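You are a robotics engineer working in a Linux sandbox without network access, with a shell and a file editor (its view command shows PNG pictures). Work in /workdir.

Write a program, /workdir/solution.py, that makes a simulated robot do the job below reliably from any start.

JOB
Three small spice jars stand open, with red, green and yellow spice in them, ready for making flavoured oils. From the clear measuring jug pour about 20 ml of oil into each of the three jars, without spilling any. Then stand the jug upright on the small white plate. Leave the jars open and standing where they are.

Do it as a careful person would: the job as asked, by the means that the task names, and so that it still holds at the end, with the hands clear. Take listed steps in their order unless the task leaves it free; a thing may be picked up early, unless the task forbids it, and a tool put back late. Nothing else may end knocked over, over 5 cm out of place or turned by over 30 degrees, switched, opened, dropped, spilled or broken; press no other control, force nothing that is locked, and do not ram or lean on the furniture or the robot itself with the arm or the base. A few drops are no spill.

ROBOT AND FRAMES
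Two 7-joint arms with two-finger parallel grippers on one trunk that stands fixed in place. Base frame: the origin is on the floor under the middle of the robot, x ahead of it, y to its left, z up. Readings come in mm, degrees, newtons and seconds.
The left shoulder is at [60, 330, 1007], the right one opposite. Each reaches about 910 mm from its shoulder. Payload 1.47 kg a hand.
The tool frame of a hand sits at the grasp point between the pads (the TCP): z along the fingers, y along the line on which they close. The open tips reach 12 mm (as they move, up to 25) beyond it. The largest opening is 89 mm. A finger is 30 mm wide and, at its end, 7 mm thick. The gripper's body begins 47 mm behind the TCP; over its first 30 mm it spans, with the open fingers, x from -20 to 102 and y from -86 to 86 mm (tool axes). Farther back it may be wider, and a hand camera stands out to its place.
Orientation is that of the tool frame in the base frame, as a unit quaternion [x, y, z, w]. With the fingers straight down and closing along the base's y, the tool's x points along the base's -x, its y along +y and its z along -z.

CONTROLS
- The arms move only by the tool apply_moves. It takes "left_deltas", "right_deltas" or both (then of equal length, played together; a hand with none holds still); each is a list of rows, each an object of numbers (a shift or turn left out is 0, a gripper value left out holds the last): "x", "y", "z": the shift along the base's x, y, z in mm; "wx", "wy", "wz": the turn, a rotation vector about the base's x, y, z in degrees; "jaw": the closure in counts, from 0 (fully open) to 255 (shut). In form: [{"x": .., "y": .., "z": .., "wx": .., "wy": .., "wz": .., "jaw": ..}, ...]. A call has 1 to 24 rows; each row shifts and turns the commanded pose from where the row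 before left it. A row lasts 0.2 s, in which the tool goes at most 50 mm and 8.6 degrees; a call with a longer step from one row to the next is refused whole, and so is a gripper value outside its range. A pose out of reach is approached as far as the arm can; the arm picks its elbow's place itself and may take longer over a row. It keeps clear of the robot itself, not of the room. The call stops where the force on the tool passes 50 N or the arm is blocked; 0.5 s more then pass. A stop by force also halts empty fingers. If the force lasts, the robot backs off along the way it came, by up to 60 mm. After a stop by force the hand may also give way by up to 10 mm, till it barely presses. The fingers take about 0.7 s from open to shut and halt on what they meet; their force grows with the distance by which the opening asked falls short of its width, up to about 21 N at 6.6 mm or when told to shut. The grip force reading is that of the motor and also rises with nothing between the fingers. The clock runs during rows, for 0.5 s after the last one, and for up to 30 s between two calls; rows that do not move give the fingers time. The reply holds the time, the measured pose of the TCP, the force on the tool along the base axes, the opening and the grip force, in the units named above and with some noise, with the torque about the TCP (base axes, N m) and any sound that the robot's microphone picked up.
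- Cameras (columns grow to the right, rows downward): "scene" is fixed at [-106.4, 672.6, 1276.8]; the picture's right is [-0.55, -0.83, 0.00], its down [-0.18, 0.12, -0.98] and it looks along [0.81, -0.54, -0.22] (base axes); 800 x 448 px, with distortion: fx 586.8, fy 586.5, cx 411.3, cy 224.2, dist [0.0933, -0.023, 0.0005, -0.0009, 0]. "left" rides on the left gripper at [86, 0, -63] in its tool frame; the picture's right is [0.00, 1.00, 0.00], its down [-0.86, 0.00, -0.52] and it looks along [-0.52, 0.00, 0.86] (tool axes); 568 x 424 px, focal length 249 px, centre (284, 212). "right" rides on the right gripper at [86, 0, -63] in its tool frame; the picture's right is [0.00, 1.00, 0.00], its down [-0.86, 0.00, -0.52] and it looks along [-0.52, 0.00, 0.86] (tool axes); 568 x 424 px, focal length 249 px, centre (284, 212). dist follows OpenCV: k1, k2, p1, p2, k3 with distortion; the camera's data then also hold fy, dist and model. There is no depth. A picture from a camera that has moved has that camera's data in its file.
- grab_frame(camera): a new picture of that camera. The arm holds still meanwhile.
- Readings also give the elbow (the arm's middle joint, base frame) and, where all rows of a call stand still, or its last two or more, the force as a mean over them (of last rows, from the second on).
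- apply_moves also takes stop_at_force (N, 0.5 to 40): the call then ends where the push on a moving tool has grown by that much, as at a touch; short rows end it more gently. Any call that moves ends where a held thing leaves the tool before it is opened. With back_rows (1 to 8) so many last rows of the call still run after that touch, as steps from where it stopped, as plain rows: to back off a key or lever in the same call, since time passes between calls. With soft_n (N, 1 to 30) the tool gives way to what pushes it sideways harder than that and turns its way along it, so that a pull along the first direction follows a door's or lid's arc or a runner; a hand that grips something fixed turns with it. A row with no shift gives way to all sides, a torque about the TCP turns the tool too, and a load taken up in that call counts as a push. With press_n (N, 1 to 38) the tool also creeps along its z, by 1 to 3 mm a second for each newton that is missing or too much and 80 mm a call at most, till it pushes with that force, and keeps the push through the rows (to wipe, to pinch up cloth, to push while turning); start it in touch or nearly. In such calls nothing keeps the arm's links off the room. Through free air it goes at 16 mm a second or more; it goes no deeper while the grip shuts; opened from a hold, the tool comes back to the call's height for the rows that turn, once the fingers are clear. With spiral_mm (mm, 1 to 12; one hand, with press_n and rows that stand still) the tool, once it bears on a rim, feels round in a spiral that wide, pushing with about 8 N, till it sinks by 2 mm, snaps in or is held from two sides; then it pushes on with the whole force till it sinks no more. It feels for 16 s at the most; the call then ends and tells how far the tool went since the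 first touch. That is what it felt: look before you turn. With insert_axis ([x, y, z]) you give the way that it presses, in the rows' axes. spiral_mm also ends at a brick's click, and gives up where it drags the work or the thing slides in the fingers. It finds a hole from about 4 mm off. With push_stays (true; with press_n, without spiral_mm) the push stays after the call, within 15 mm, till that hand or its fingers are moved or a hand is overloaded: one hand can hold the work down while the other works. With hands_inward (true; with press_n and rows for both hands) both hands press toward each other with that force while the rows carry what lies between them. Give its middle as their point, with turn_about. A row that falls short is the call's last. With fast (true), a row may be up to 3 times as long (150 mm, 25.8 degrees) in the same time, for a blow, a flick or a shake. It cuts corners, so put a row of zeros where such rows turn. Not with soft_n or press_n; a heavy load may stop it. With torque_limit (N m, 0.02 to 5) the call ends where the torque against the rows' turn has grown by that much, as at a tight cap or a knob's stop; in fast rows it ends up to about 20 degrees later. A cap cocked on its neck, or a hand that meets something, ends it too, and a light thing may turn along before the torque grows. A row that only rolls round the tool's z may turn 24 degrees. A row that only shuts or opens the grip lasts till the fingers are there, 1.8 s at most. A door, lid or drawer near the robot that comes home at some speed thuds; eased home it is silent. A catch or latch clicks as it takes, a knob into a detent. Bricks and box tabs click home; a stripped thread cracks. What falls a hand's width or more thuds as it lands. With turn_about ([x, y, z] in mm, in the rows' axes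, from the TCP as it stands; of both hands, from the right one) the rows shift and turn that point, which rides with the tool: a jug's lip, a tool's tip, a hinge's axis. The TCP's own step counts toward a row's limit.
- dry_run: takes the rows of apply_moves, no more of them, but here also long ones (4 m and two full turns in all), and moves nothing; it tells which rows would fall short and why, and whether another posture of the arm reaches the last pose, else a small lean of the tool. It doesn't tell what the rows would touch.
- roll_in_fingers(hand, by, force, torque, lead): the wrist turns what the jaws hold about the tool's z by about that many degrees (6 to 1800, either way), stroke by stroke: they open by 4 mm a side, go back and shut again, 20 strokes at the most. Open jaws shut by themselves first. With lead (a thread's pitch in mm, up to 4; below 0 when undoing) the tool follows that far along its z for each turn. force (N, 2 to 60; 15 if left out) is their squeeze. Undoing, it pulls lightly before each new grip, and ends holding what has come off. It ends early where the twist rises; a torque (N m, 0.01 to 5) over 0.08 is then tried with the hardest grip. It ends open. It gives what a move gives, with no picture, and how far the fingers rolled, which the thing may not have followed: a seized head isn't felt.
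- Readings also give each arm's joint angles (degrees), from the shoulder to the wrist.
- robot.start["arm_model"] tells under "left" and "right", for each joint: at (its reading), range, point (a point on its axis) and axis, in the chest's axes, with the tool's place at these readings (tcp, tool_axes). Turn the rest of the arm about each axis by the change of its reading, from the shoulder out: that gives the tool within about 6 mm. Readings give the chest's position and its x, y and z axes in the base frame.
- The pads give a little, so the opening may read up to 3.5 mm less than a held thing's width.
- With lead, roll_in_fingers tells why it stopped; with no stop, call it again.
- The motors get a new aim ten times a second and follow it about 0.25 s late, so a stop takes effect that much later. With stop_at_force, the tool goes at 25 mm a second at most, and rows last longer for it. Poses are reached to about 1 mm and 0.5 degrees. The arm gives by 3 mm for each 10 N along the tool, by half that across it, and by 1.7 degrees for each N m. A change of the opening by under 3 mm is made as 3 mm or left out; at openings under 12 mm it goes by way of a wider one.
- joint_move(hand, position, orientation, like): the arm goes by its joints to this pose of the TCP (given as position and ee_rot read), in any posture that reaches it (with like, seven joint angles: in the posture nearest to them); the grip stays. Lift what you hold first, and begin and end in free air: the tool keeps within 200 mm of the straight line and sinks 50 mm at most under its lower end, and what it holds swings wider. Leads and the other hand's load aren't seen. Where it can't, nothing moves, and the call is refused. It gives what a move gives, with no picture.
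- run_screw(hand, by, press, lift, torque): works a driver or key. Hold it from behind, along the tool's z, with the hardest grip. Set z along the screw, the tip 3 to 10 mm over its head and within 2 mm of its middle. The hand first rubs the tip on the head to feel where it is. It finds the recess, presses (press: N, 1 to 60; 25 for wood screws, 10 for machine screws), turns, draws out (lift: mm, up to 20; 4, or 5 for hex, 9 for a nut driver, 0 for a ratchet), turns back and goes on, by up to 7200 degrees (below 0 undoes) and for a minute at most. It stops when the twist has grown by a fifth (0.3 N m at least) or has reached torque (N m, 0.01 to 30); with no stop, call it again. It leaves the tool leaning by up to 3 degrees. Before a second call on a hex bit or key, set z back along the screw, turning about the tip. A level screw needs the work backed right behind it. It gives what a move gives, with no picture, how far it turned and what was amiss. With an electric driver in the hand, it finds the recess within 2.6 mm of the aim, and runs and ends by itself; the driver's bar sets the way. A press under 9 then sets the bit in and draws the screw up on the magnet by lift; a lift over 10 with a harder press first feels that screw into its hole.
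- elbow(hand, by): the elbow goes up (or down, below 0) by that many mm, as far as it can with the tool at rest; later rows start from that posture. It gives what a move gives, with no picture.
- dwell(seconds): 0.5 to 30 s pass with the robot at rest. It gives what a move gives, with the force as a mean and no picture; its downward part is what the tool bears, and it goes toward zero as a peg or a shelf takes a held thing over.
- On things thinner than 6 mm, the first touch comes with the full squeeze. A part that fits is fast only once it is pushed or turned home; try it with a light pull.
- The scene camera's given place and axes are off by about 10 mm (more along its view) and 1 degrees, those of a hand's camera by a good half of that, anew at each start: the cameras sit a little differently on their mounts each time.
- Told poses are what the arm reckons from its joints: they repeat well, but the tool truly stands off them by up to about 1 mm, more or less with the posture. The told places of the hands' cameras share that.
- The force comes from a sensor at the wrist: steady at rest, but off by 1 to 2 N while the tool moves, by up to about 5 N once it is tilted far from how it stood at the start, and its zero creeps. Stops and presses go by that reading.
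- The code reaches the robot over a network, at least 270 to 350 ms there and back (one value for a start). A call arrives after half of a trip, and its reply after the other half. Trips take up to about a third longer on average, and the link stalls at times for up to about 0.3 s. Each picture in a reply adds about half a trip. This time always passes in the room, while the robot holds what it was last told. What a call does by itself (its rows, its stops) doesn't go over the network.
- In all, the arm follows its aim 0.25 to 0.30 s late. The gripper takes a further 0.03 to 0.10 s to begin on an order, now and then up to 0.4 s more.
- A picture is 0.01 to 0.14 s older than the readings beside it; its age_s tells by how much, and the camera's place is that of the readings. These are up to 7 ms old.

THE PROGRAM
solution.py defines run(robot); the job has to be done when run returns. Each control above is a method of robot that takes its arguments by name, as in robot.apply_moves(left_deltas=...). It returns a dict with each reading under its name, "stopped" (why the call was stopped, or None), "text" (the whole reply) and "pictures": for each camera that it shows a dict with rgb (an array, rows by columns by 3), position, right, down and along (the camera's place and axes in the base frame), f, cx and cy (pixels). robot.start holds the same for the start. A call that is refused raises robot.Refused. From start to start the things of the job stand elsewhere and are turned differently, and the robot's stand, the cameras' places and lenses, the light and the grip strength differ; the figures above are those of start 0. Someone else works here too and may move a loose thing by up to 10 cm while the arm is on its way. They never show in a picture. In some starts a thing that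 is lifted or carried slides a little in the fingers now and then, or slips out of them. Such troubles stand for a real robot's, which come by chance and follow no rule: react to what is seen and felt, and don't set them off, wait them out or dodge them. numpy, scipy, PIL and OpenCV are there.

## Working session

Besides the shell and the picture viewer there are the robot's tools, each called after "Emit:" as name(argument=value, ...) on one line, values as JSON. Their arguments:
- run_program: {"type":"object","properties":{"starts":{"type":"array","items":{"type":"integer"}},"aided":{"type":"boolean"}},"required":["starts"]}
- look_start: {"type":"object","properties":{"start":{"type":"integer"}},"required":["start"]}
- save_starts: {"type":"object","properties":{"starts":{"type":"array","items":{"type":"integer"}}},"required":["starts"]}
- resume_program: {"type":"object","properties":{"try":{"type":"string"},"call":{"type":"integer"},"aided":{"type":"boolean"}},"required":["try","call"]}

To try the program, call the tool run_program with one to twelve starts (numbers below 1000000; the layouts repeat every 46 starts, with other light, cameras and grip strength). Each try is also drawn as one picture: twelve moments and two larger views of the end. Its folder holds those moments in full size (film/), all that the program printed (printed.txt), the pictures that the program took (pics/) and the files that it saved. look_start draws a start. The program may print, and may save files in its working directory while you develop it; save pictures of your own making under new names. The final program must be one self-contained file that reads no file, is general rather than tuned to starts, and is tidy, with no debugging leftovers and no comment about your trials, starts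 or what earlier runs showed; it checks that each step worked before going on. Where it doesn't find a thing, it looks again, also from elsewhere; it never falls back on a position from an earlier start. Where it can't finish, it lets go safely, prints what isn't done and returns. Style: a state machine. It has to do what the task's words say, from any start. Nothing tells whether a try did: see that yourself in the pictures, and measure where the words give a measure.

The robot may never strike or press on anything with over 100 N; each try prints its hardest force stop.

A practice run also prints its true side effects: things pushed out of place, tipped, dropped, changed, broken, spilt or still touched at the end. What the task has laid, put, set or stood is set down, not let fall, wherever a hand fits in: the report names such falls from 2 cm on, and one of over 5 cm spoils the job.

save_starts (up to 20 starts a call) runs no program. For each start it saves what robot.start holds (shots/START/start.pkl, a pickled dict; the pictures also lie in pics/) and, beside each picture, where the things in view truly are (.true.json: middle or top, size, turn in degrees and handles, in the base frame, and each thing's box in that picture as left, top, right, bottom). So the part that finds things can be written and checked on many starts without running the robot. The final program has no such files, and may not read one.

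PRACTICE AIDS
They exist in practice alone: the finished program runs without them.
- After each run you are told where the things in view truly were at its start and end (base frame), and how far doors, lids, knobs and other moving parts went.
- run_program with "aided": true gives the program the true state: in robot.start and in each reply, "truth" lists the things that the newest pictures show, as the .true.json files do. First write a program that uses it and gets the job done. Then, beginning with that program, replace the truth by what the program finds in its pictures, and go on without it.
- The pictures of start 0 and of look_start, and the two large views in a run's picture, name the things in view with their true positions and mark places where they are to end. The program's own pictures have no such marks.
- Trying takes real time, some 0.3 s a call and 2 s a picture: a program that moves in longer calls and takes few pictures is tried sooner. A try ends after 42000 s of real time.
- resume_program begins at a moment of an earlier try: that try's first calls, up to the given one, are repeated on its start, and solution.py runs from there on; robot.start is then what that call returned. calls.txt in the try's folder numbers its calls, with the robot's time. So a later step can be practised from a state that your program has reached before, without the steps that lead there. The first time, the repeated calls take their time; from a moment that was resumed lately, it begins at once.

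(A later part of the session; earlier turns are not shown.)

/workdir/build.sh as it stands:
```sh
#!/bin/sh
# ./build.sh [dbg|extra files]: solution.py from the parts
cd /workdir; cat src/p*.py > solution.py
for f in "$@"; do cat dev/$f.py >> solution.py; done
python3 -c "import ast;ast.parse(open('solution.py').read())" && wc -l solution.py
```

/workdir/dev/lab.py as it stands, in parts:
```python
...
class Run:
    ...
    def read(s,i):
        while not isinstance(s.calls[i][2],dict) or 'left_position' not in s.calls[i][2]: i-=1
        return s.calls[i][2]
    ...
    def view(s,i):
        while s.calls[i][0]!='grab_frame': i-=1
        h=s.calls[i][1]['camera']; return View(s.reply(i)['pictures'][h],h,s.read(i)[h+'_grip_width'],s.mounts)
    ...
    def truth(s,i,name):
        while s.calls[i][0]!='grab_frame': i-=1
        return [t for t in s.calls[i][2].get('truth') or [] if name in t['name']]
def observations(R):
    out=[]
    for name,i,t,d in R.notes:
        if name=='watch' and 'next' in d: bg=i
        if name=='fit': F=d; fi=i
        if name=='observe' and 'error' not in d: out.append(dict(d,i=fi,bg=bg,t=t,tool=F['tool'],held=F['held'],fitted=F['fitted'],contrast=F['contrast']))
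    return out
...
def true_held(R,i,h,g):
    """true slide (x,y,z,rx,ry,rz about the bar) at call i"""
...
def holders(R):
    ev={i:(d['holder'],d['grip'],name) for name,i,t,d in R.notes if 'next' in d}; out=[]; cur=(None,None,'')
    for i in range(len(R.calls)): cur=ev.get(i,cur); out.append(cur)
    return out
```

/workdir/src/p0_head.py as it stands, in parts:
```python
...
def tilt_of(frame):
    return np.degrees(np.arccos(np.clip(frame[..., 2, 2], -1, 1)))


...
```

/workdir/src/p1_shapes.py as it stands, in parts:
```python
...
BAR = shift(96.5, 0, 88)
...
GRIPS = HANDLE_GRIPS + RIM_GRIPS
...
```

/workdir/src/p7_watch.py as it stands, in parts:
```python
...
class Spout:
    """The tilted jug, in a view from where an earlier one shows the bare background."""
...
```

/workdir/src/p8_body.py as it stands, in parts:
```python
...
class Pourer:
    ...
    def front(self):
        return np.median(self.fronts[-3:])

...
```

Emit:
run_program(starts=[14,18,19,21,24,26,5,495,462,497,502,493], aided=true)

```text
start 14: the program ran to its end; ended at 414 s after 212 calls; force stops 0; side effects: spilled 22 ml or g; spilled 22 ml, and the words allow no drop; measuring jug is still touched; something was spilt; picture: runs/038_start14/film.png
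truly, at the start (base frame, mm): measuring jug middle [438.0, 342.0, 982.0], turned -92.0 degrees; spice jar middle [517.0, 108.0, 960.0], turned 35.0 degrees; spice jar middle [448.0, -2.0, 960.0], turned -70.0 degrees; spice jar middle [645.0, 58.0, 960.0], turned 112.0 degrees; side plate middle [831.0, 297.0, 920.0], turned -154.0 degrees; lid middle [470.0, -400.0, 919.0], turned -90.0 degrees; lid middle [470.0, -460.0, 919.0], turned -90.0 degrees; lid middle [530.0, -430.0, 919.0], turned -90.0 degrees
truly, at the end (base frame, mm): measuring jug middle [385.0, 113.0, 1120.0], turned 121.0 degrees; spice jar middle [517.0, 108.0, 960.0], turned 35.0 degrees; spice jar middle [448.0, -2.0, 960.0], turned -70.0 degrees; spice jar middle [645.0, 58.0, 960.0], turned 112.0 degrees; side plate middle [831.0, 297.0, 920.0], turned -154.0 degrees; lid middle [470.0, -400.0, 919.0], turned -90.0 degrees; top back counter drawer middle [624.0, -186.0, 786.0], slid to 0.0 (shut 0.0, open 475.0); clean steel grinder jar middle [762.0, -336.0, 969.0], turned -110.0 degrees; lid middle [530.0, -430.0, 919.0], turned -90.0 degrees; lid middle [910.0, -55.0, 1177.0], turned -100.0 degrees; lid middle [470.0, -460.0, 919.0], turned -90.0 degrees; sunflower oil bottle middle [910.0, -55.0, 1046.0], turned -100.0 degrees
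truly, parts that move: clean steel grinder jar hub turns from 0 (shut) to 360 (open) degrees: 0 at the start, 0 to 0 on the way, 0 at the end; tap spout turns from 0 (shut) to 60 (open) degrees: 0 at the start, 0 to 0 on the way, 0 at the end; top back counter drawer slides from 0 (shut) to 475 (open) mm: 0 at the start, 0 to 0 on the way, 0 at the end; second back counter drawer slides from 0 (shut) to 475 (open) mm: 0 at the start, 0 to 0 on the way, 0 at the end
poured about 20 ml into the red jar
MISS next, regrasps since 1
poured about 20 ml into the green jar
calls 213 t 413.7 cpu 45 left ml 113

start 18: the program ran to its end; ended at 398 s after 187 calls; force stops 0; side effects: spilled 24 ml or g; spilled 24 ml, and the words allow no drop; measuring jug is still touched; something was spilt; picture: runs/038_start18/film.png
truly, at the start (base frame, mm): measuring jug middle [522.0, 354.0, 982.0], turned 14.0 degrees; spice jar middle [611.0, 182.0, 960.0], turned 173.0 degrees; spice jar middle [405.0, -90.0, 960.0], turned -20.0 degrees; spice jar middle [445.0, 79.0, 960.0], turned 147.0 degrees; side plate middle [799.0, 278.0, 920.0], turned -172.0 degrees
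truly, at the end (base frame, mm): measuring jug middle [644.0, 308.0, 1119.0], turned 76.0 degrees; spice jar middle [611.0, 182.0, 960.0], turned 173.0 degrees; spice jar middle [405.0, -90.0, 960.0], turned -20.0 degrees; spice jar middle [445.0, 79.0, 960.0], turned 147.0 degrees; side plate middle [799.0, 278.0, 920.0], turned -172.0 degrees; bag of flour middle [900.0, 89.0, 1004.0], turned -84.0 degrees; lid middle [910.0, -51.0, 1177.0], turned -100.0 degrees; sunflower oil bottle middle [910.0, -51.0, 1046.0], turned -100.0 degrees; tap spout middle [850.0, 699.0, 1182.0], turned to 0.0 degrees (shut 0.0, open 60.0); tap lever middle [928.0, 639.0, 982.0], turned to 0.0 degrees (shut 0.0, open 40.0); salt shaker middle [920.0, -151.0, 954.0], turned -90.0 degrees
truly, parts that move: clean steel grinder jar hub turns from 0 (shut) to 360 (open) degrees: 0 at the start, 0 to 0 on the way, 0 at the end; tap spout turns from 0 (shut) to 60 (open) degrees: 0 at the start, 0 to 0 on the way, 0 at the end; tap lever turns from 0 (shut) to 40 (open) degrees: 0 at the start, 0 to 0 on the way, 0 at the end
poured about 20 ml into the yellow jar
MISS next, regrasps since 1
poured about 20 ml into the red jar
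calls 188 t 398.0 cpu 42 left ml 79

start 19: the program ran to its end; ended at 361 s after 179 calls; force stops 0; side effects: spilled 19 ml or g; spilled 19 ml, and the words allow no drop; measuring jug is still touched; something was spilt; picture: runs/038_start19/film.png
truly, at the start (base frame, mm): measuring jug middle [538.0, 333.0, 982.0], turned 112.0 degrees; spice jar middle [445.0, -15.0, 960.0], turned -29.0 degrees; spice jar middle [509.0, -208.0, 960.0], turned -103.0 degrees; spice jar middle [718.0, -218.0, 960.0], turned 50.0 degrees; side plate middle [759.0, 232.0, 920.0], turned 171.0 degrees; lid middle [470.0, -400.0, 919.0], turned -90.0 degrees; lid middle [530.0, -430.0, 919.0], turned -90.0 degrees; lid middle [470.0, -460.0, 919.0], turned -90.0 degrees
truly, at the end (base frame, mm): measuring jug middle [541.0, -83.0, 1124.0], turned 75.0 degrees; spice jar middle [445.0, -15.0, 960.0], turned -29.0 degrees; spice jar middle [509.0, -208.0, 960.0], turned -103.0 degrees; spice jar middle [718.0, -218.0, 960.0], turned 50.0 degrees; side plate middle [759.0, 232.0, 920.0], turned 171.0 degrees; lid middle [470.0, -400.0, 919.0], turned -90.0 degrees; lid middle [530.0, -430.0, 919.0], turned -90.0 degrees; lid middle [470.0, -460.0, 919.0], turned -90.0 degrees; bag of flour middle [900.0, -61.0, 1004.0], turned -84.0 degrees; top back counter drawer middle [624.0, -186.0, 786.0], slid to 0.0 (shut 0.0, open 475.0); lid middle [910.0, -201.0, 1177.0], turned -100.0 degrees; clean steel grinder jar middle [762.0, -482.0, 969.0], turned -110.0 degrees; sunflower oil bottle middle [910.0, -201.0, 1046.0], turned -100.0 degrees
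truly, parts that move: clean steel grinder jar hub turns from 0 (shut) to 360 (open) degrees: 0 at the start, 0 to 0 on the way, 0 at the end; tap spout turns from 0 (shut) to 60 (open) degrees: 0 at the start, 0 to 0 on the way, 0 at the end; top back counter drawer slides from 0 (shut) to 475 (open) mm: 0 at the start, 0 to 0 on the way, 0 at the end
poured about 18 ml into the red jar
poured about 21 ml into the yellow jar
MISS next, regrasps since 0
poured about 20 ml into the green jar
calls 180 t 360.4 cpu 42 left ml 107

start 21: the program ran to its end; ended at 404 s after 209 calls; force stops 0; side effects: spilled 16 ml or g; spilled 16 ml, and the words allow no drop; measuring jug is still touched; something was spilt; picture: runs/038_start21/film.png
truly, at the start (base frame, mm): measuring jug middle [477.0, 285.0, 982.0], turned 98.0 degrees; spice jar middle [424.0, -170.0, 960.0], turned 148.0 degrees; spice jar middle [664.0, -149.0, 960.0], turned 2.0 degrees; spice jar middle [573.0, -162.0, 960.0], turned -103.0 degrees; side plate middle [779.0, 225.0, 920.0], turned -107.0 degrees; lid middle [470.0, -400.0, 919.0], turned -90.0 degrees; lid middle [470.0, -460.0, 919.0], turned -90.0 degrees; lid middle [530.0, -430.0, 919.0], turned -90.0 degrees
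truly, at the end (base frame, mm): measuring jug middle [666.0, -19.0, 1123.0], turned 89.0 degrees; spice jar middle [424.0, -170.0, 960.0], turned 148.0 degrees; spice jar middle [664.0, -149.0, 960.0], turned 2.0 degrees; spice jar middle [573.0, -162.0, 960.0], turned -103.0 degrees; side plate middle [779.0, 225.0, 920.0], turned -107.0 degrees; lid middle [836.0, -170.0, 1177.0], turned -100.0 degrees; bag of flour middle [826.0, -30.0, 1004.0], turned -84.0 degrees; sunflower oil bottle middle [836.0, -170.0, 1046.0], turned -100.0 degrees; clean steel grinder jar middle [688.0, -451.0, 969.0], turned -110.0 degrees; salt shaker middle [846.0, -270.0, 954.0], turned -90.0 degrees; butter pack middle [846.0, -410.0, 930.0], turned -86.0 degrees; top back counter drawer middle [624.0, -186.0, 786.0], slid to 0.0 (shut 0.0, open 475.0)
truly, parts that move: clean steel grinder jar hub turns from 0 (shut) to 360 (open) degrees: 0 at the start, 0 to 0 on the way, 0 at the end; tap spout turns from 0 (shut) to 60 (open) degrees: 0 at the start, 0 to 0 on the way, 0 at the end; top back counter drawer slides from 0 (shut) to 475 (open) mm: 0 at the start, 0 to 0 on the way, 0 at the end; second back counter drawer slides from 0 (shut) to 475 (open) mm: 0 at the start, 0 to 0 on the way, 0 at the end
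poured about 18 ml into the red jar
poured about 20 ml into the yellow jar
MISS next, regrasps since 0
poured about 20 ml into the green jar
calls 210 t 403.7 cpu 45 left ml 80

start 24: the program ran to its end; ended at 430 s after 208 calls; force stops 0; side effects: spilled 20 ml or g; spilled 20 ml, and the words allow no drop; measuring jug is still touched; something was spilt; picture: runs/038_start24/film.png
truly, at the start (base frame, mm): measuring jug middle [464.0, 129.0, 982.0], turned 122.0 degrees; spice jar middle [751.0, 167.0, 960.0], turned -149.0 degrees; spice jar middle [761.0, -12.0, 960.0], turned -104.0 degrees; spice jar middle [498.0, -169.0, 960.0], turned 176.0 degrees; side plate middle [765.0, 343.0, 920.0], turned -169.0 degrees
truly, at the end (base frame, mm): measuring jug middle [761.0, -142.0, 1120.0], turned -91.0 degrees; spice jar middle [751.0, 167.0, 960.0], turned -149.0 degrees; spice jar middle [761.0, -12.0, 960.0], turned -104.0 degrees; spice jar middle [498.0, -169.0, 960.0], turned 176.0 degrees; side plate middle [765.0, 343.0, 920.0], turned -169.0 degrees; clean steel grinder jar middle [762.0, -341.0, 969.0], turned -110.0 degrees; bag of flour middle [900.0, 80.0, 1004.0], turned -84.0 degrees; lid middle [910.0, -60.0, 1177.0], turned -100.0 degrees; clean steel grinder jar hub middle [770.0, -320.0, 932.0], turned to 0.0 degrees (shut 0.0, open 360.0); sunflower oil bottle middle [910.0, -60.0, 1046.0], turned -100.0 degrees; salt shaker middle [920.0, -160.0, 954.0], turned -90.0 degrees; butter pack middle [920.0, -300.0, 930.0], turned -86.0 degrees; lid middle [530.0, -430.0, 919.0], turned -90.0 degrees; top back counter drawer middle [624.0, -186.0, 786.0], slid to 0.0 (shut 0.0, open 475.0);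 lid middle [470.0, -400.0, 919.0], turned -90.0 degrees; lid middle [470.0, -460.0, 919.0], turned -90.0 degrees
truly, parts that move: clean steel grinder jar hub turns from 0 (shut) to 360 (open) degrees: 0 at the start, 0 to 0 on the way, 0 at the end; tap spout turns from 0 (shut) to 60 (open) degrees: 0 at the start, 0 to 0 on the way, 0 at the end; tap lever turns from 0 (shut) to 40 (open) degrees: 0 at the start, 0 to 0 on the way, 0 at the end; top back counter drawer slides from 0 (shut) to 475 (open) mm: 0 at the start, 0 to 0 on the way, 0 at the end
poured about 20 ml into the yellow jar
poured about 20 ml into the red jar
MISS next, regrasps since 1
poured about 21 ml into the green jar
calls 209 t 430.2 cpu 43 left ml 97

start 26: the program ran to its end; ended at 454 s after 220 calls; force stops 0; side effects: spilled 25 ml or g; spilled 25 ml, and the words allow no drop; measuring jug is still touched; something was spilt; picture: runs/038_start26/film.png
truly, at the start (base frame, mm): measuring jug middle [445.0, 255.0, 982.0], turned 7.0 degrees; spice jar middle [612.0, 317.0, 960.0], turned -142.0 degrees; spice jar middle [656.0, 77.0, 960.0], turned -151.0 degrees; spice jar middle [483.0, -102.0, 960.0], turned -137.0 degrees; side plate middle [859.0, 303.0, 920.0], turned -21.0 degrees; lid middle [470.0, -400.0, 919.0], turned -90.0 degrees; lid middle [470.0, -460.0, 919.0], turned -90.0 degrees; lid middle [530.0, -430.0, 919.0], turned -90.0 degrees
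truly, at the end (base frame, mm): measuring jug middle [548.0, 430.0, 1112.0], turned 121.0 degrees; spice jar middle [612.0, 317.0, 960.0], turned -142.0 degrees; spice jar middle [656.0, 77.0, 960.0], turned -151.0 degrees; spice jar middle [483.0, -102.0, 960.0], turned -137.0 degrees; side plate middle [859.0, 303.0, 920.0], turned -21.0 degrees; bag of flour middle [900.0, 86.0, 1004.0], turned -84.0 degrees; lid middle [910.0, -54.0, 1177.0], turned -100.0 degrees; sunflower oil bottle middle [910.0, -54.0, 1046.0], turned -100.0 degrees; tap spout middle [850.0, 699.0, 1182.0], turned to 0.0 degrees (shut 0.0, open 60.0)
truly, parts that move: clean steel grinder jar hub turns from 0 (shut) to 360 (open) degrees: 0 at the start, 0 to 0 on the way, 0 at the end; tap spout turns from 0 (shut) to 60 (open) degrees: 0 at the start, 0 to 0 on the way, 0 at the end; top back counter drawer slides from 0 (shut) to 475 (open) mm: 0 at the start, 0 to 0 on the way, 0 at the end; second back counter drawer slides from 0 (shut) to 475 (open) mm: 0 at the start, 0 to 0 on the way, 0 at the end
poured about 21 ml into the yellow jar
poured about 21 ml into the green jar
MISS next, regrasps since 1
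poured about 21 ml into the red jar
calls 221 t 454.1 cpu 46 left ml 61

start 5: the program ran to its end; ended at 740 s after 333 calls; force stops 0; side effects: spilled 20 ml or g; spilled 20 ml, and the words allow no drop; measuring jug is still touched; something was spilt; picture: runs/038_start5/film.png
truly, at the start (base frame, mm): measuring jug middle [584.0, 393.0, 982.0], turned 2.0 degrees; spice jar middle [391.0, 318.0, 960.0], turned -108.0 degrees; spice jar middle [756.0, 94.0, 960.0], turned -24.0 degrees; spice jar middle [632.0, 90.0, 960.0], turned 175.0 degrees; side plate middle [816.0, 386.0, 920.0], turned 107.0 degrees
truly, at the end (base frame, mm): measuring jug middle [457.0, 431.0, 1121.0], turned 60.0 degrees; spice jar middle [391.0, 318.0, 960.0], turned -108.0 degrees; spice jar middle [756.0, 94.0, 960.0], turned -24.0 degrees; spice jar middle [632.0, 90.0, 960.0], turned 175.0 degrees; side plate middle [816.0, 386.0, 920.0], turned 107.0 degrees; tap spout middle [800.0, 749.0, 1182.0], turned to 0.0 degrees (shut 0.0, open 60.0)
truly, parts that move: clean steel grinder jar hub turns from 0 (shut) to 360 (open) degrees: 0 at the start, 0 to 0 on the way, 0 at the end; tap spout turns from 0 (shut) to 60 (open) degrees: 0 at the start, 0 to 0 on the way, 0 at the end; tap lever turns from 0 (shut) to 40 (open) degrees: 0 at the start, 0 to 0 on the way, 0 at the end; top back counter drawer slides from 0 (shut) to 475 (open) mm: 0 at the start, 0 to 0 on the way, 0 at the end; second back counter drawer slides from 0 (shut) to 475 (open) mm: 0 at the start, 0 to 0 on the way, 0 at the end
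poured about 19 ml into the yellow jar
MISS next, regrasps since 1
POUR: the jug has slid too far in the fingers
SET_ASIDE: the jug has not come to stand
SET_ASIDE: the jug has not come to stand
SET_ASIDE: the jug has not come to stand
POUR: the jug's outline does not show
POUR: the jug's outline does not show
POUR: the jug has slid too far in the fingers
poured about 21 ml into the red jar
calls 334 t 739.9 cpu 71 left ml 108

start 495: the program ran to its end; ended at 523 s after 250 calls; force stops 0; side effects: spilled 19 ml or g; spilled 19 ml, and the words allow no drop; measuring jug is still touched; something was spilt; picture: runs/038_start495/film.png
truly, at the start (base frame, mm): measuring jug middle [459.0, 235.0, 982.0], turned 81.0 degrees; spice jar middle [602.0, 62.0, 960.0], turned -93.0 degrees; spice jar middle [690.0, 48.0, 960.0], turned 153.0 degrees; spice jar middle [656.0, -32.0, 960.0], turned -110.0 degrees; side plate middle [739.0, 274.0, 920.0], turned -119.0 degrees; lid middle [470.0, -350.0, 919.0], turned -90.0 degrees; lid middle [470.0, -410.0, 919.0], turned -90.0 degrees; lid middle [530.0, -380.0, 919.0], turned -90.0 degrees
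truly, at the end (base frame, mm): measuring jug middle [527.0, -29.0, 1120.0], turned -179.0 degrees; spice jar middle [602.0, 62.0, 960.0], turned -93.0 degrees; spice jar middle [690.0, 48.0, 960.0], turned 153.0 degrees; spice jar middle [656.0, -32.0, 960.0], turned -110.0 degrees; side plate middle [739.0, 274.0, 920.0], turned -119.0 degrees; lid middle [834.0, -120.0, 1177.0], turned -100.0 degrees; sunflower oil bottle middle [834.0, -120.0, 1046.0], turned -100.0 degrees; salt shaker middle [844.0, -220.0, 954.0], turned -90.0 degrees; bag of flour middle [824.0, 20.0, 1004.0], turned -84.0 degrees; clean steel grinder jar middle [686.0, -401.0, 969.0], turned -110.0 degrees; butter pack middle [844.0, -360.0, 930.0], turned -86.0 degrees; lid middle [530.0, -380.0, 919.0], turned -90.0 degrees; lid middle [470.0, -350.0, 919.0], turned -90.0 degrees; lid middle [470.0, -410.0, 919.0], turned -90.0 degrees
truly, parts that move: clean steel grinder jar hub turns from 0 (shut) to 360 (open) degrees: 0 at the start, 0 to 0 on the way, 0 at the end; top back counter drawer slides from 0 (shut) to 475 (open) mm: 0 at the start, 0 to 0 on the way, 0 at the end; second back counter drawer slides from 0 (shut) to 475 (open) mm: 0 at the start, 0 to 0 on the way, 0 at the end
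poured about 21 ml into the red jar
poured about 20 ml into the green jar
MISS next, regrasps since 1
poured about 19 ml into the yellow jar
calls 251 t 522.4 cpu 52 left ml 81

start 462: the program ran to its end; ended at 426 s after 212 calls; force stops 0; side effects: spilled 18 ml or g; spilled 18 ml, and the words allow no drop; measuring jug is still touched; something was spilt; picture: runs/038_start462/film.png
truly, at the start (base frame, mm): measuring jug middle [493.0, 220.0, 982.0], turned -71.0 degrees; spice jar middle [498.0, 77.0, 960.0], turned 179.0 degrees; spice jar middle [644.0, -173.0, 960.0], turned 46.0 degrees; spice jar middle [688.0, -57.0, 960.0], turned 122.0 degrees; side plate middle [729.0, 249.0, 920.0], turned -155.0 degrees; lid middle [420.0, -400.0, 919.0], turned -90.0 degrees; lid middle [420.0, -460.0, 919.0], turned -90.0 degrees; lid middle [480.0, -430.0, 919.0], turned -90.0 degrees
truly, at the end (base frame, mm): measuring jug middle [512.0, -173.0, 1125.0], turned -179.0 degrees; spice jar middle [498.0, 77.0, 960.0], turned 179.0 degrees; spice jar middle [644.0, -173.0, 960.0], turned 46.0 degrees; spice jar middle [688.0, -57.0, 960.0], turned 122.0 degrees; side plate middle [729.0, 249.0, 920.0], turned -155.0 degrees; clean steel grinder jar middle [712.0, -422.0, 969.0], turned -110.0 degrees; lid middle [860.0, -141.0, 1177.0], turned -100.0 degrees; clean steel grinder jar hub middle [720.0, -401.0, 932.0], turned to 0.0 degrees (shut 0.0, open 360.0); sunflower oil bottle middle [860.0, -141.0, 1046.0], turned -100.0 degrees; salt shaker middle [870.0, -241.0, 954.0], turned -90.0 degrees; butter pack middle [870.0, -381.0, 930.0], turned -86.0 degrees; lid middle [480.0, -430.0, 919.0], turned -90.0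 degrees; lid middle [420.0, -400.0, 919.0], turned -90.0 degrees; bag of flour middle [850.0, -1.0, 1004.0], turned -84.0 degrees; lid middle [420.0, -460.0, 919.0], turned -90.0 degrees
truly, parts that move: clean steel grinder jar hub turns from 0 (shut) to 360 (open) degrees: 0 at the start, 0 to 0 on the way, 0 at the end
poured about 18 ml into the red jar
poured about 20 ml into the yellow jar
MISS next, regrasps since 0
poured about 18 ml into the green jar
calls 213 t 425.9 cpu 45 left ml 108

start 497: the program ran to its end; ended at 357 s after 182 calls; force stops 0; side effects: spilled 14 ml or g; spilled 14 ml, and the words allow no drop; measuring jug is still touched; something was spilt; picture: runs/038_start497/film.png
truly, at the start (base frame, mm): measuring jug middle [487.0, 203.0, 982.0], turned -167.0 degrees; spice jar middle [411.0, -62.0, 960.0], turned 72.0 degrees; spice jar middle [710.0, -155.0, 960.0], turned 88.0 degrees; spice jar middle [687.0, 9.0, 960.0], turned -148.0 degrees; side plate middle [704.0, 215.0, 920.0], turned -93.0 degrees; lid middle [470.0, -400.0, 919.0], turned -90.0 degrees
truly, at the end (base frame, mm): measuring jug middle [378.0, 62.0, 1125.0], turned 103.0 degrees; spice jar middle [411.0, -62.0, 960.0], turned 72.0 degrees; spice jar middle [710.0, -155.0, 960.0], turned 88.0 degrees; spice jar middle [687.0, 9.0, 960.0], turned -148.0 degrees; side plate middle [704.0, 215.0, 920.0], turned -93.0 degrees; lid middle [470.0, -400.0, 919.0], turned -90.0 degrees; lid middle [530.0, -430.0, 919.0], turned -90.0 degrees; lid middle [470.0, -460.0, 919.0], turned -90.0 degrees
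truly, parts that move: clean steel grinder jar hub turns from 0 (shut) to 360 (open) degrees: 0 at the start, 0 to 0 on the way, 0 at the end
poured about 19 ml into the yellow jar
MISS next, regrasps since 1
poured about 20 ml into the red jar
calls 183 t 356.9 cpu 40 left ml 138

start 502: the program ran to its end; ended at 439 s after 219 calls; force stops 0; side effects: spilled 19 ml or g; spilled 19 ml, and the words allow no drop; measuring jug is still touched; something was spilt; picture: runs/038_start502/film.png
truly, at the start (base frame, mm): measuring jug middle [620.0, 336.0, 982.0], turned -165.0 degrees; spice jar middle [582.0, -22.0, 960.0], turned 61.0 degrees; spice jar middle [621.0, -274.0, 960.0], turned 157.0 degrees; spice jar middle [487.0, -18.0, 960.0], turned 155.0 degrees; side plate middle [706.0, 127.0, 920.0], turned -90.0 degrees; lid middle [470.0, -400.0, 919.0], turned -90.0 degrees; lid middle [530.0, -430.0, 919.0], turned -90.0 degrees; lid middle [470.0, -460.0, 919.0], turned -90.0 degrees
truly, at the end (base frame, mm): measuring jug middle [546.0, 105.0, 1124.0], turned 104.0 degrees; spice jar middle [582.0, -22.0, 960.0], turned 61.0 degrees; spice jar middle [621.0, -274.0, 960.0], turned 157.0 degrees; spice jar middle [487.0, -18.0, 960.0], turned 155.0 degrees; side plate middle [706.0, 127.0, 920.0], turned -90.0 degrees; lid middle [848.0, -170.0, 1177.0], turned -100.0 degrees; sunflower oil bottle middle [848.0, -170.0, 1046.0], turned -100.0 degrees; bag of flour middle [838.0, -30.0, 1004.0], turned -84.0 degrees; clean steel grinder jar middle [700.0, -451.0, 969.0], turned -110.0 degrees; lid middle [470.0, -400.0, 919.0], turned -90.0 degrees; lid middle [530.0, -430.0, 919.0], turned -90.0 degrees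; lid middle [470.0, -460.0, 919.0], turned -90.0 degrees; butter pack middle [858.0, -410.0, 930.0], turned -86.0 degrees
truly, parts that move: clean steel grinder jar hub turns from 0 (shut) to 360 (open) degrees: 0 at the start, 0 to 0 on the way, 0 at the end
POUR: the oil in the jug does not show
poured about 19 ml into the green jar
poured about 20 ml into the yellow jar
MISS next, regrasps since 0
poured about 19 ml into the red jar
calls 220 t 438.6 cpu 50 left ml 63

start 493: the program ran to its end; ended at 420 s after 210 calls; force stops 0; side effects: spilled 22 ml or g; spilled 22 ml, and the words allow no drop; measuring jug is still touched; something was spilt; picture: runs/038_start493/film.png
truly, at the start (base frame, mm): measuring jug middle [455.0, 87.0, 982.0], turned -40.0 degrees; spice jar middle [537.0, -94.0, 960.0], turned -53.0 degrees; spice jar middle [428.0, -91.0, 960.0], turned 35.0 degrees; spice jar middle [510.0, -221.0, 960.0], turned -101.0 degrees; side plate middle [811.0, 308.0, 920.0], turned 18.0 degrees; lid middle [470.0, -350.0, 919.0], turned -90.0 degrees; lid middle [470.0, -410.0, 919.0], turned -90.0 degrees; lid middle [530.0, -380.0, 919.0], turned -90.0 degrees; lid middle [792.0, -120.0, 1177.0], turned -100.0 degrees; clean steel grinder jar middle [644.0, -401.0, 969.0], turned -110.0 degrees
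truly, at the end (base frame, mm): measuring jug middle [622.0, -157.0, 1123.0], turned 29.0 degrees; spice jar middle [537.0, -94.0, 960.0], turned -53.0 degrees; spice jar middle [428.0, -91.0, 960.0], turned 35.0 degrees; spice jar middle [510.0, -221.0, 960.0], turned -101.0 degrees; side plate middle [811.0, 308.0, 920.0], turned 18.0 degrees; lid middle [792.0, -120.0, 1177.0], turned -100.0 degrees; sunflower oil bottle middle [792.0, -120.0, 1046.0], turned -100.0 degrees; lid middle [470.0, -350.0, 919.0], turned -90.0 degrees; bag of flour middle [782.0, 20.0, 1004.0], turned -84.0 degrees; lid middle [470.0, -410.0, 919.0], turned -90.0 degrees; lid middle [530.0, -380.0, 919.0], turned -90.0 degrees; salt shaker middle [802.0, -220.0, 954.0], turned -90.0 degrees; clean steel grinder jar middle [644.0, -401.0, 969.0], turned -110.0 degrees; butter pack middle [802.0, -360.0, 930.0], turned -86.0 degrees; top back counter drawer middle [624.0, -136.0, 786.0], slid to 0.0 (shut 0.0, open 475.0)
truly, parts that move: clean steel grinder jar hub turns from 0 (shut) to 360 (open) degrees: 0 at the start, 0 to 0 on the way, 0 at the end; top back counter drawer slides from 0 (shut) to 475 (open) mm: 0 at the start, 0 to 0 on the way, 0 at the end; tap spout turns from 0 (shut) to 60 (open) degrees: 0 at the start, 0 to 0 on the way, 0 at the end; tap lever turns from 0 (shut) to 40 (open) degrees: 0 at the start, 0 to 0 on the way, 0 at the end
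poured about 20 ml into the green jar
poured about 20 ml into the red jar
MISS next, regrasps since 0
poured about 20 ml into the yellow jar
calls 211 t 419.6 cpu 50 left ml 63
```

```bash
cd /workdir && for d in runs/038_*; do cp -r $d keep/; done; rm -rf bak/src_038; cp -r src bak/src_038; ./build.sh >/dev/null; ls keep/038_start5/pics | wc -l; python3 -W ignore - <<'E'
exec(open('dev/lab.py').read())
R=Run('keep/038_start5'); H=holders(R)
for name,i,t,d in R.notes:
    if 'next' in d or 'error' in d:
        if name in('observe','fit'): continue
        h,g,_=H[i]; j=i
        x=None
        if h and g is not None and g<2:
            for j in range(i,max(i-6,0),-1):
                x=true_held(R,j,h,g)
                if x is not None: break
        print(i,'%.0f'%(t or 0),name,d.get('next') or d['error'][:50],h,g,'' if x is None else x.round().astype(int))
O=observations(R)
for n in R.notes:
    if n[0]=='fit' and n[1]>150:
        i=n[1]; h,g,_=H[i]; x=true_held(R,i,h,g); d=n[3]
        f=inv(BAR)@inv(GRIPS[g].held)@d['fitted']@BAR
        print('  fit',i,'c %.2f'%d['contrast'],'tilt %.0f'%tilt_of(d['tool']@d['fitted']),np.r_[f[:3,3],Rotation.from_matrix(f[:3,:3]).as_rotvec(degrees=True)].round().astype(int),'true',None if x is None else x.round().astype(int))
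E
```

```text
196
28 57 survey FIND_JUG None None 
36 76 find_jug GRASP None None 
46 102 grasp CHOOSE left 1 [-1  1 -2  1  0  0]
46 102 choose APPROACH left 1 [-1  1 -2  1  0  0]
48 113 approach WATCH left 1 [-1  1 -2  0  0  1]
53 124 watch POUR left 1 [-1  0 -3  0  0  1]
119 228 pour CHOOSE left 1 [-1 -6 -4  1  0 -1]
119 228 choose SET_ASIDE left 1 [-1 -6 -4  1  0 -1]
130 261 set_aside FIND_JUG None 1 
138 271 find_jug GRASP None 1 
148 292 grasp CHOOSE left 0 [-1  1 -1 -1  0  0]
148 292 choose APPROACH left 0 [-1  1 -1 -1  0  0]
150 299 approach WATCH left 0 [-1  3 -6  0  0  3]
155 311 watch POUR left 0 [-1  2 -7 -1  0  2]
164 0 pour Trouble('the jug has slid too far in the fingers') left 0 [-1  2 -6  1  0  2]
168 337 recover CHOOSE left 0 [-1  2 -7  0  0  2]
168 337 choose SET_ASIDE left 0 [-1  2 -7  0  0  2]
175 366 set_aside Trouble('the jug has not come to stand') left 0 [-1  2 -7  1  0  2]
177 371 recover CHOOSE left 0 [-1  3 -6  1  0  2]
177 371 choose SET_ASIDE left 0 [-1  3 -6  1  0  2]
183 390 set_aside Trouble('the jug has not come to stand') left 0 [-2  3 -7  1  0  2]
185 394 recover CHOOSE left 0 [-1  2 -9 -3  0  1]
185 394 choose SET_ASIDE left 0 [-1  2 -9 -3  0  1]
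191 413 set_aside Trouble('the jug has not come to stand') left 0 [-1  3 -9 -1  0  1]
193 418 recover CHOOSE left 0 [ -2   4 -10  -6   0   1]
193 418 choose SET_ASIDE left 0 [ -2   4 -10  -6   0   1]
204 447 set_aside FIND_JUG None 0 
212 459 find_jug GRASP None 0 
222 481 grasp CHOOSE left 0 [-1  0 -1 -1  0  0]
222 481 choose APPROACH left 0 [-1  0 -1 -1  0  0]
224 488 approach WATCH left 0 [ 0 -2 -8  1  0  4]
229 500 watch POUR left 0 [-1 -3 -8  1  0  5]
235 0 pour PoorView("the jug's outline does not show") left 0 [  0  -4 -11   4   0   4]
238 519 recover CHOOSE left 0 [ -1  -4 -12   6   0   4]
238 519 choose APPROACH left 0 [ -1  -4 -12   6   0   4]
240 529 approach WATCH left 0 [ -1  -2 -12  -5   0   3]
245 539 watch POUR left 0 [ -1  -3 -12  -5   0   3]
251 0 pour PoorView("the jug's outline does not show") left 0 [ -1  -4 -11   6   0   4]
254 558 recover CHOOSE left 0 [ -1  -4 -12   6   0   4]
254 558 choose APPROACH left 0 [ -1  -4 -12   6   0   4]
257 575 approach WATCH left 0 [  1  -2 -15 -12  -2   3]
262 587 watch POUR left 0 [  1  -2 -16 -13   0   4]
268 0 pour Trouble('the jug has slid too far in the fingers') left 0 [  0  -5 -15   5   0   5]
271 607 recover CHOOSE left 0 [  1  -7 -16  14   1   5]
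271 607 choose SET_ASIDE left 0 [  1  -7 -16  14   1   5]
282 642 set_aside FIND_JUG None 0 
290 654 find_jug GRASP None 0 
300 674 grasp CHOOSE left 0 [-1 -1 -3 -1  0  0]
300 674 choose APPROACH left 0 [-1 -1 -3 -1  0  0]
301 681 approach WATCH left 0 [ 0 -1 -3  1  0  1]
306 691 watch POUR left 0 [ 0 -1 -3  1  0  1]
333 740 pour CHOOSE left 0 [ 0  0 -3 -1  0  1]
  fit 161 c 0.15 tilt 58 [  1   0 -13   1   0   0] true [ 0  3 -6  1  0  3]
  fit 164 c 0.10 tilt 68 [  1   2 -37   2   0  -3] true [-1  2 -6  1  0  2]
  fit 235 c 0.08 tilt 58 [ 0 -2 -1  5  0  3] true [  0  -4 -11   4   0   4]
  fit 251 c 0.09 tilt 58 [ 0 -3  0  6  0  2] true [ -1  -4 -11   6   0   4]
  fit 268 c 0.12 tilt 58 [ 0 -4 -9  9 -1  6] true [  0  -5 -15   5   0   5]
  fit 312 c 0.14 tilt 58 [ 1  0 -4  2  0  1] true [ 0  0 -3  0  0  1]
  fit 315 c 0.14 tilt 68 [0 1 0 1 0 1] true [ 0  0 -3 -1  0  1]
  fit 318 c 0.13 tilt 71 [0 2 2 1 0 1] true [-1 -1 -3  1  0  1]
  fit 321 c 0.13 tilt 71 [0 2 0 1 0 2] true [-1 -1 -3  0  0  1]
  fit 324 c 0.13 tilt 72 [0 2 1 1 0 2] true [ 0 -1 -3  0  0  1]
  fit 327 c 0.13 tilt 72 [0 2 1 0 0 2] true [ 0  0 -3 -1  0  1]
  fit 330 c 0.13 tilt 72 [0 2 0 1 0 1] true [ 0 -1 -3  1  0  1]
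```

```bash
cd /workdir && python3 -W ignore - <<'E'
exec(open('dev/lab.py').read())
true=dict(zip([14,18,19,21,24,26,5,495,462,497,502,493],[22,24,19,16,20,25,20,19,18,14,19,22]))
for s,tv in true.items():
    R=Run('keep/038_start%d'%s); H=holders(R); O=observations(R); rr=[n[3]['r'] for n in R.notes if n[0]=='rivulet']
    for o,r in zip(O,rr): o['r']=r
    G=[[o for o in O if o['bg']==b] for b in sorted({o['bg'] for o in O})]; G=[g for g in G if len(g)>=6 and g[-1]['tilt']>66]
    out=[]
    for g in G[-2:]:
        T=[[t for t in R.truth(o['i'],'jug')][0].get('tilt') for o in g[-3:]]; h,gi,_=H[g[-1]['i']]; x=np.median([true_held(R,o['i'],h,gi) for o in g[-3:]],0)
        out.append('%s%d hd%3d est %.2f true %s slide %s r %s'%(h[0],gi,g[0]['heading'],np.mean([o['tilt'] for o in g[-3:]]),np.round(np.mean(T),1),x[[1,2,3,5]].round().astype(int).tolist(),[int(1000*o['r']) for o in g[-5:]]))
    print(s,'dose',tv,'\n    '+'\n    '.join(out))
R=Run('keep/038_start502'); O=observations(R); b=O[0]['bg']; bg=R.view(b)
print([('%.1f'%o['tilt'],np.round(Spout(R.view(o['i']),bg,o['tool'],o['held']).front(o['fitted']),2).tolist()) for o in O if o['bg']==b])
E
```

```text
14 dose 22 
    l0 hd120 est 69.53 true 70.0 slide [-5, -9, -1, 4] r [40, 43, 39, 30, 40]
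    l0 hd120 est 71.34 true 71.7 slide [-2, -5, -1, 1] r [40, 46, 44, 44, 14]
18 dose 24 
    l0 hd 75 est 72.63 true 73.0 slide [-6, -14, 0, -3] r [44, 47, 32, 25, 26]
    l0 hd 75 est 74.60 true 75.0 slide [-1, -1, -2, -1] r [33, 32, 25, 0, 13]
19 dose 19 
    l0 hd 75 est 70.11 true 70.3 slide [0, -3, -1, 1] r [33, 44, 39, 42, 33]
    l0 hd 75 est 71.88 true 72.0 slide [-1, -3, -1, 1] r [40, 45, 40, 37, 39]
21 dose 16 
    l0 hd 90 est 72.60 true 73.0 slide [0, -1, -1, 0] r [44, 47, 42, 35, 29]
    l0 hd 90 est 74.54 true 75.0 slide [-1, 0, -1, 0] r [44, 43, 34, 30, 35]
24 dose 20 
    l0 hd105 est 70.85 true 71.3 slide [-1, -1, -1, 0] r [57, 61, 64, 50, 62]
    r1 hd270 est 72.84 true 73.0 slide [-1, -1, 0, 0] r [47, 43, 46, 40, 34]
26 dose 25 
    l1 hd180 est 74.36 true 74.0 slide [-7, -8, -6, -2] r [47, 44, 43, 31, 5]
    l0 hd120 est 76.56 true 77.0 slide [-3, -5, 4, 5] r [40, 38, 9, 12, 3]
5 dose 20 
    l1 hd180 est 69.88 true 70.0 slide [-5, -3, -1, 0] r [39, 39, 33, 28, 37]
    l0 hd 60 est 71.75 true 72.0 slide [-1, -3, 0, 1] r [38, 34, 29, 27, 31]
495 dose 19 
    l0 hd 90 est 72.49 true 73.0 slide [1, -3, 0, 0] r [44, 44, 37, 31, 18]
    l1 hd180 est 74.41 true 75.0 slide [0, 0, 1, 1] r [26, 32, 32, 29, 13]
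462 dose 18 
    l1 hd180 est 70.12 true 70.3 slide [0, -1, 0, 1] r [25, 33, 41, 37, 18]
    l1 hd180 est 71.79 true 72.0 slide [0, -1, 1, 1] r [37, 44, 37, 44, 28]
497 dose 14 
    l0 hd105 est 67.48 true 68.7 slide [1, -9, 5, 3] r [39, 45, 44, 37, 45]
    l0 hd105 est 69.11 true 69.0 slide [-1, -6, 0, 2] r [38, 44, 48, 49, 34]
502 dose 19 
    l0 hd 90 est 74.36 true 74.7 slide [-1, 0, -1, 1] r [53, 52, 46, 14, 9]
    l0 hd105 est 76.36 true 77.0 slide [-1, 0, -1, 1] r [42, 49, 38, 8, 7]
493 dose 22 
    l0 hd 45 est 74.22 true 74.7 slide [0, -1, -1, 0] r [44, 44, 44, 35, 15]
    l0 hd 30 est 76.35 true 77.0 slide [0, -1, -1, 0] r [39, 43, 30, 14, 10]
[('58.1', [126.99, 0.02]), ('60.0', [92.58, 0.02]), ('62.0', [69.09, 0.04]), ('64.0', [96.55, 0.05])]
```

```bash
cd /workdir; ls; cat build.sh; wc -l src/*.py solution.py; ls keep runs 2>/dev/null
```

```text
aim.py
bak
bench.py
build.sh
c0.npy
c7.npy
calls.py
dev
fb.py
inhand.py
keep
lip.py
mkflow.py
mkflow2.py
mkmiss.py
mkmove.py
mkpatch.py
mock.py
mocks.sh
mont.py
obs.py
pics
pours.py
pv.py
pv2.py
replay.py
replay2.py
runs
shots
show.py
solution.py
sp.py
src
start0
summ.py
t1.py
t10.py
t11.py
t12.py
t13.py
t14.py
t15.py
t16.py
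t17.py
t18.py
t19.py
t2.py
t20.py
t21.py
t22.py
t23.py
t24.py
t25.py
t26.py
t27.py
t28.py
t29.py
t3.py
t30.py
t31.py
t32.py
t33.py
t34.py
t35.py
t36.py
t37.py
t38.py
t39.py
t4.py
t40.py
t41.py
t42.py
t43.py
t44.py
t45.py
t46.py
t47.py
t48.py
t49.py
t5.py
t50.py
t51.py
t52.py
t53.py
t6.py
t7.py
t8.py
t9.py
v
#!/bin/sh
# ./build.sh [dbg|extra files]: solution.py from the parts
cd /workdir; cat src/p*.py > solution.py
for f in "$@"; do cat dev/$f.py >> solution.py; done
python3 -c "import ast;ast.parse(open('solution.py').read())" && wc -l solution.py
    75 src/p0_head.py
   100 src/p1_shapes.py
   197 src/p2_arm.py
   135 src/p3_views.py
   158 src/p4_find.py
   138 src/p5_counter.py
   228 src/p6_plan.py
    92 src/p7_watch.py
   252 src/p8_body.py
   377 src/p9_job.py
  1752 solution.py
  3504 total
keep:
034_start14
034_start18
034_start19
034_start20
034_start21
034_start22
034_start24
034_start25
034_start26
034_start27
034_start32
034_start5
036_start462
036_start463
036_start490
036_start493
036_start495
036_start497
036_start498
036_start499
036_start500
036_start501
036_start502
036_start503
037_start14
037_start19
037_start22
037_start463
037_start490
037_start493
037_start495
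037_start497
037_start500
037_start501
037_start502
037_start503
038_start14
038_start18
038_start19
038_start21
038_start24
038_start26
038_start462
038_start493
038_start495
038_start497
038_start5
038_start502

runs:
004_start0
005_start7
006_start0
006_start7
007_start7
008_start7
009_start7
010_start7
011_start7
012_start7
013_start7
014_start7
015_start7
016_start7
017_start7
018_start34
018_start4
019_start1
019_start11
019_start13
019_start16
019_start23
019_start28
019_start31
019_start32
019_start44
019_start45
019_start5
019_start8
020_start7
021_start1
021_start11
021_start13
021_start7
022_start1
022_start11
022_start13
022_start23
022_start44
022_start7
023_start1
024_start1
025_start1
026_start1
027_start1
028_start11
029_start11
030_start1
031_start11
032_start0
032_start16
032_start2
032_start28
032_start3
032_start31
032_start32
032_start34
032_start4
032_start45
032_start5
032_start8
033_start0
033_start10
033_start12
033_start14
033_start15
033_start17
033_start18
033_start32
033_start5
033_start6
033_start8
033_start9
034_start14
034_start18
034_start19
034_start20
034_start21
034_start22
034_start24
034_start25
034_start26
034_start27
034_start32
034_start5
035_start2
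035_start3
035_start30
035_start33
035_start35
035_start37
035_start38
035_start39
035_start40
035_start41
035_start42
035_start43
036_start462
036_start463
036_start490
036_start493
036_start495
036_start497
036_start498
036_start499
036_start500
036_start501
036_start502
036_start503
037_start14
037_start19
037_start22
037_start463
037_start490
037_start493
037_start495
037_start497
037_start500
037_start501
037_start502
037_start503
038_start14
038_start18
038_start19
038_start21
038_start24
038_start26
038_start462
038_start493
038_start495
038_start497
038_start5
038_start502
```

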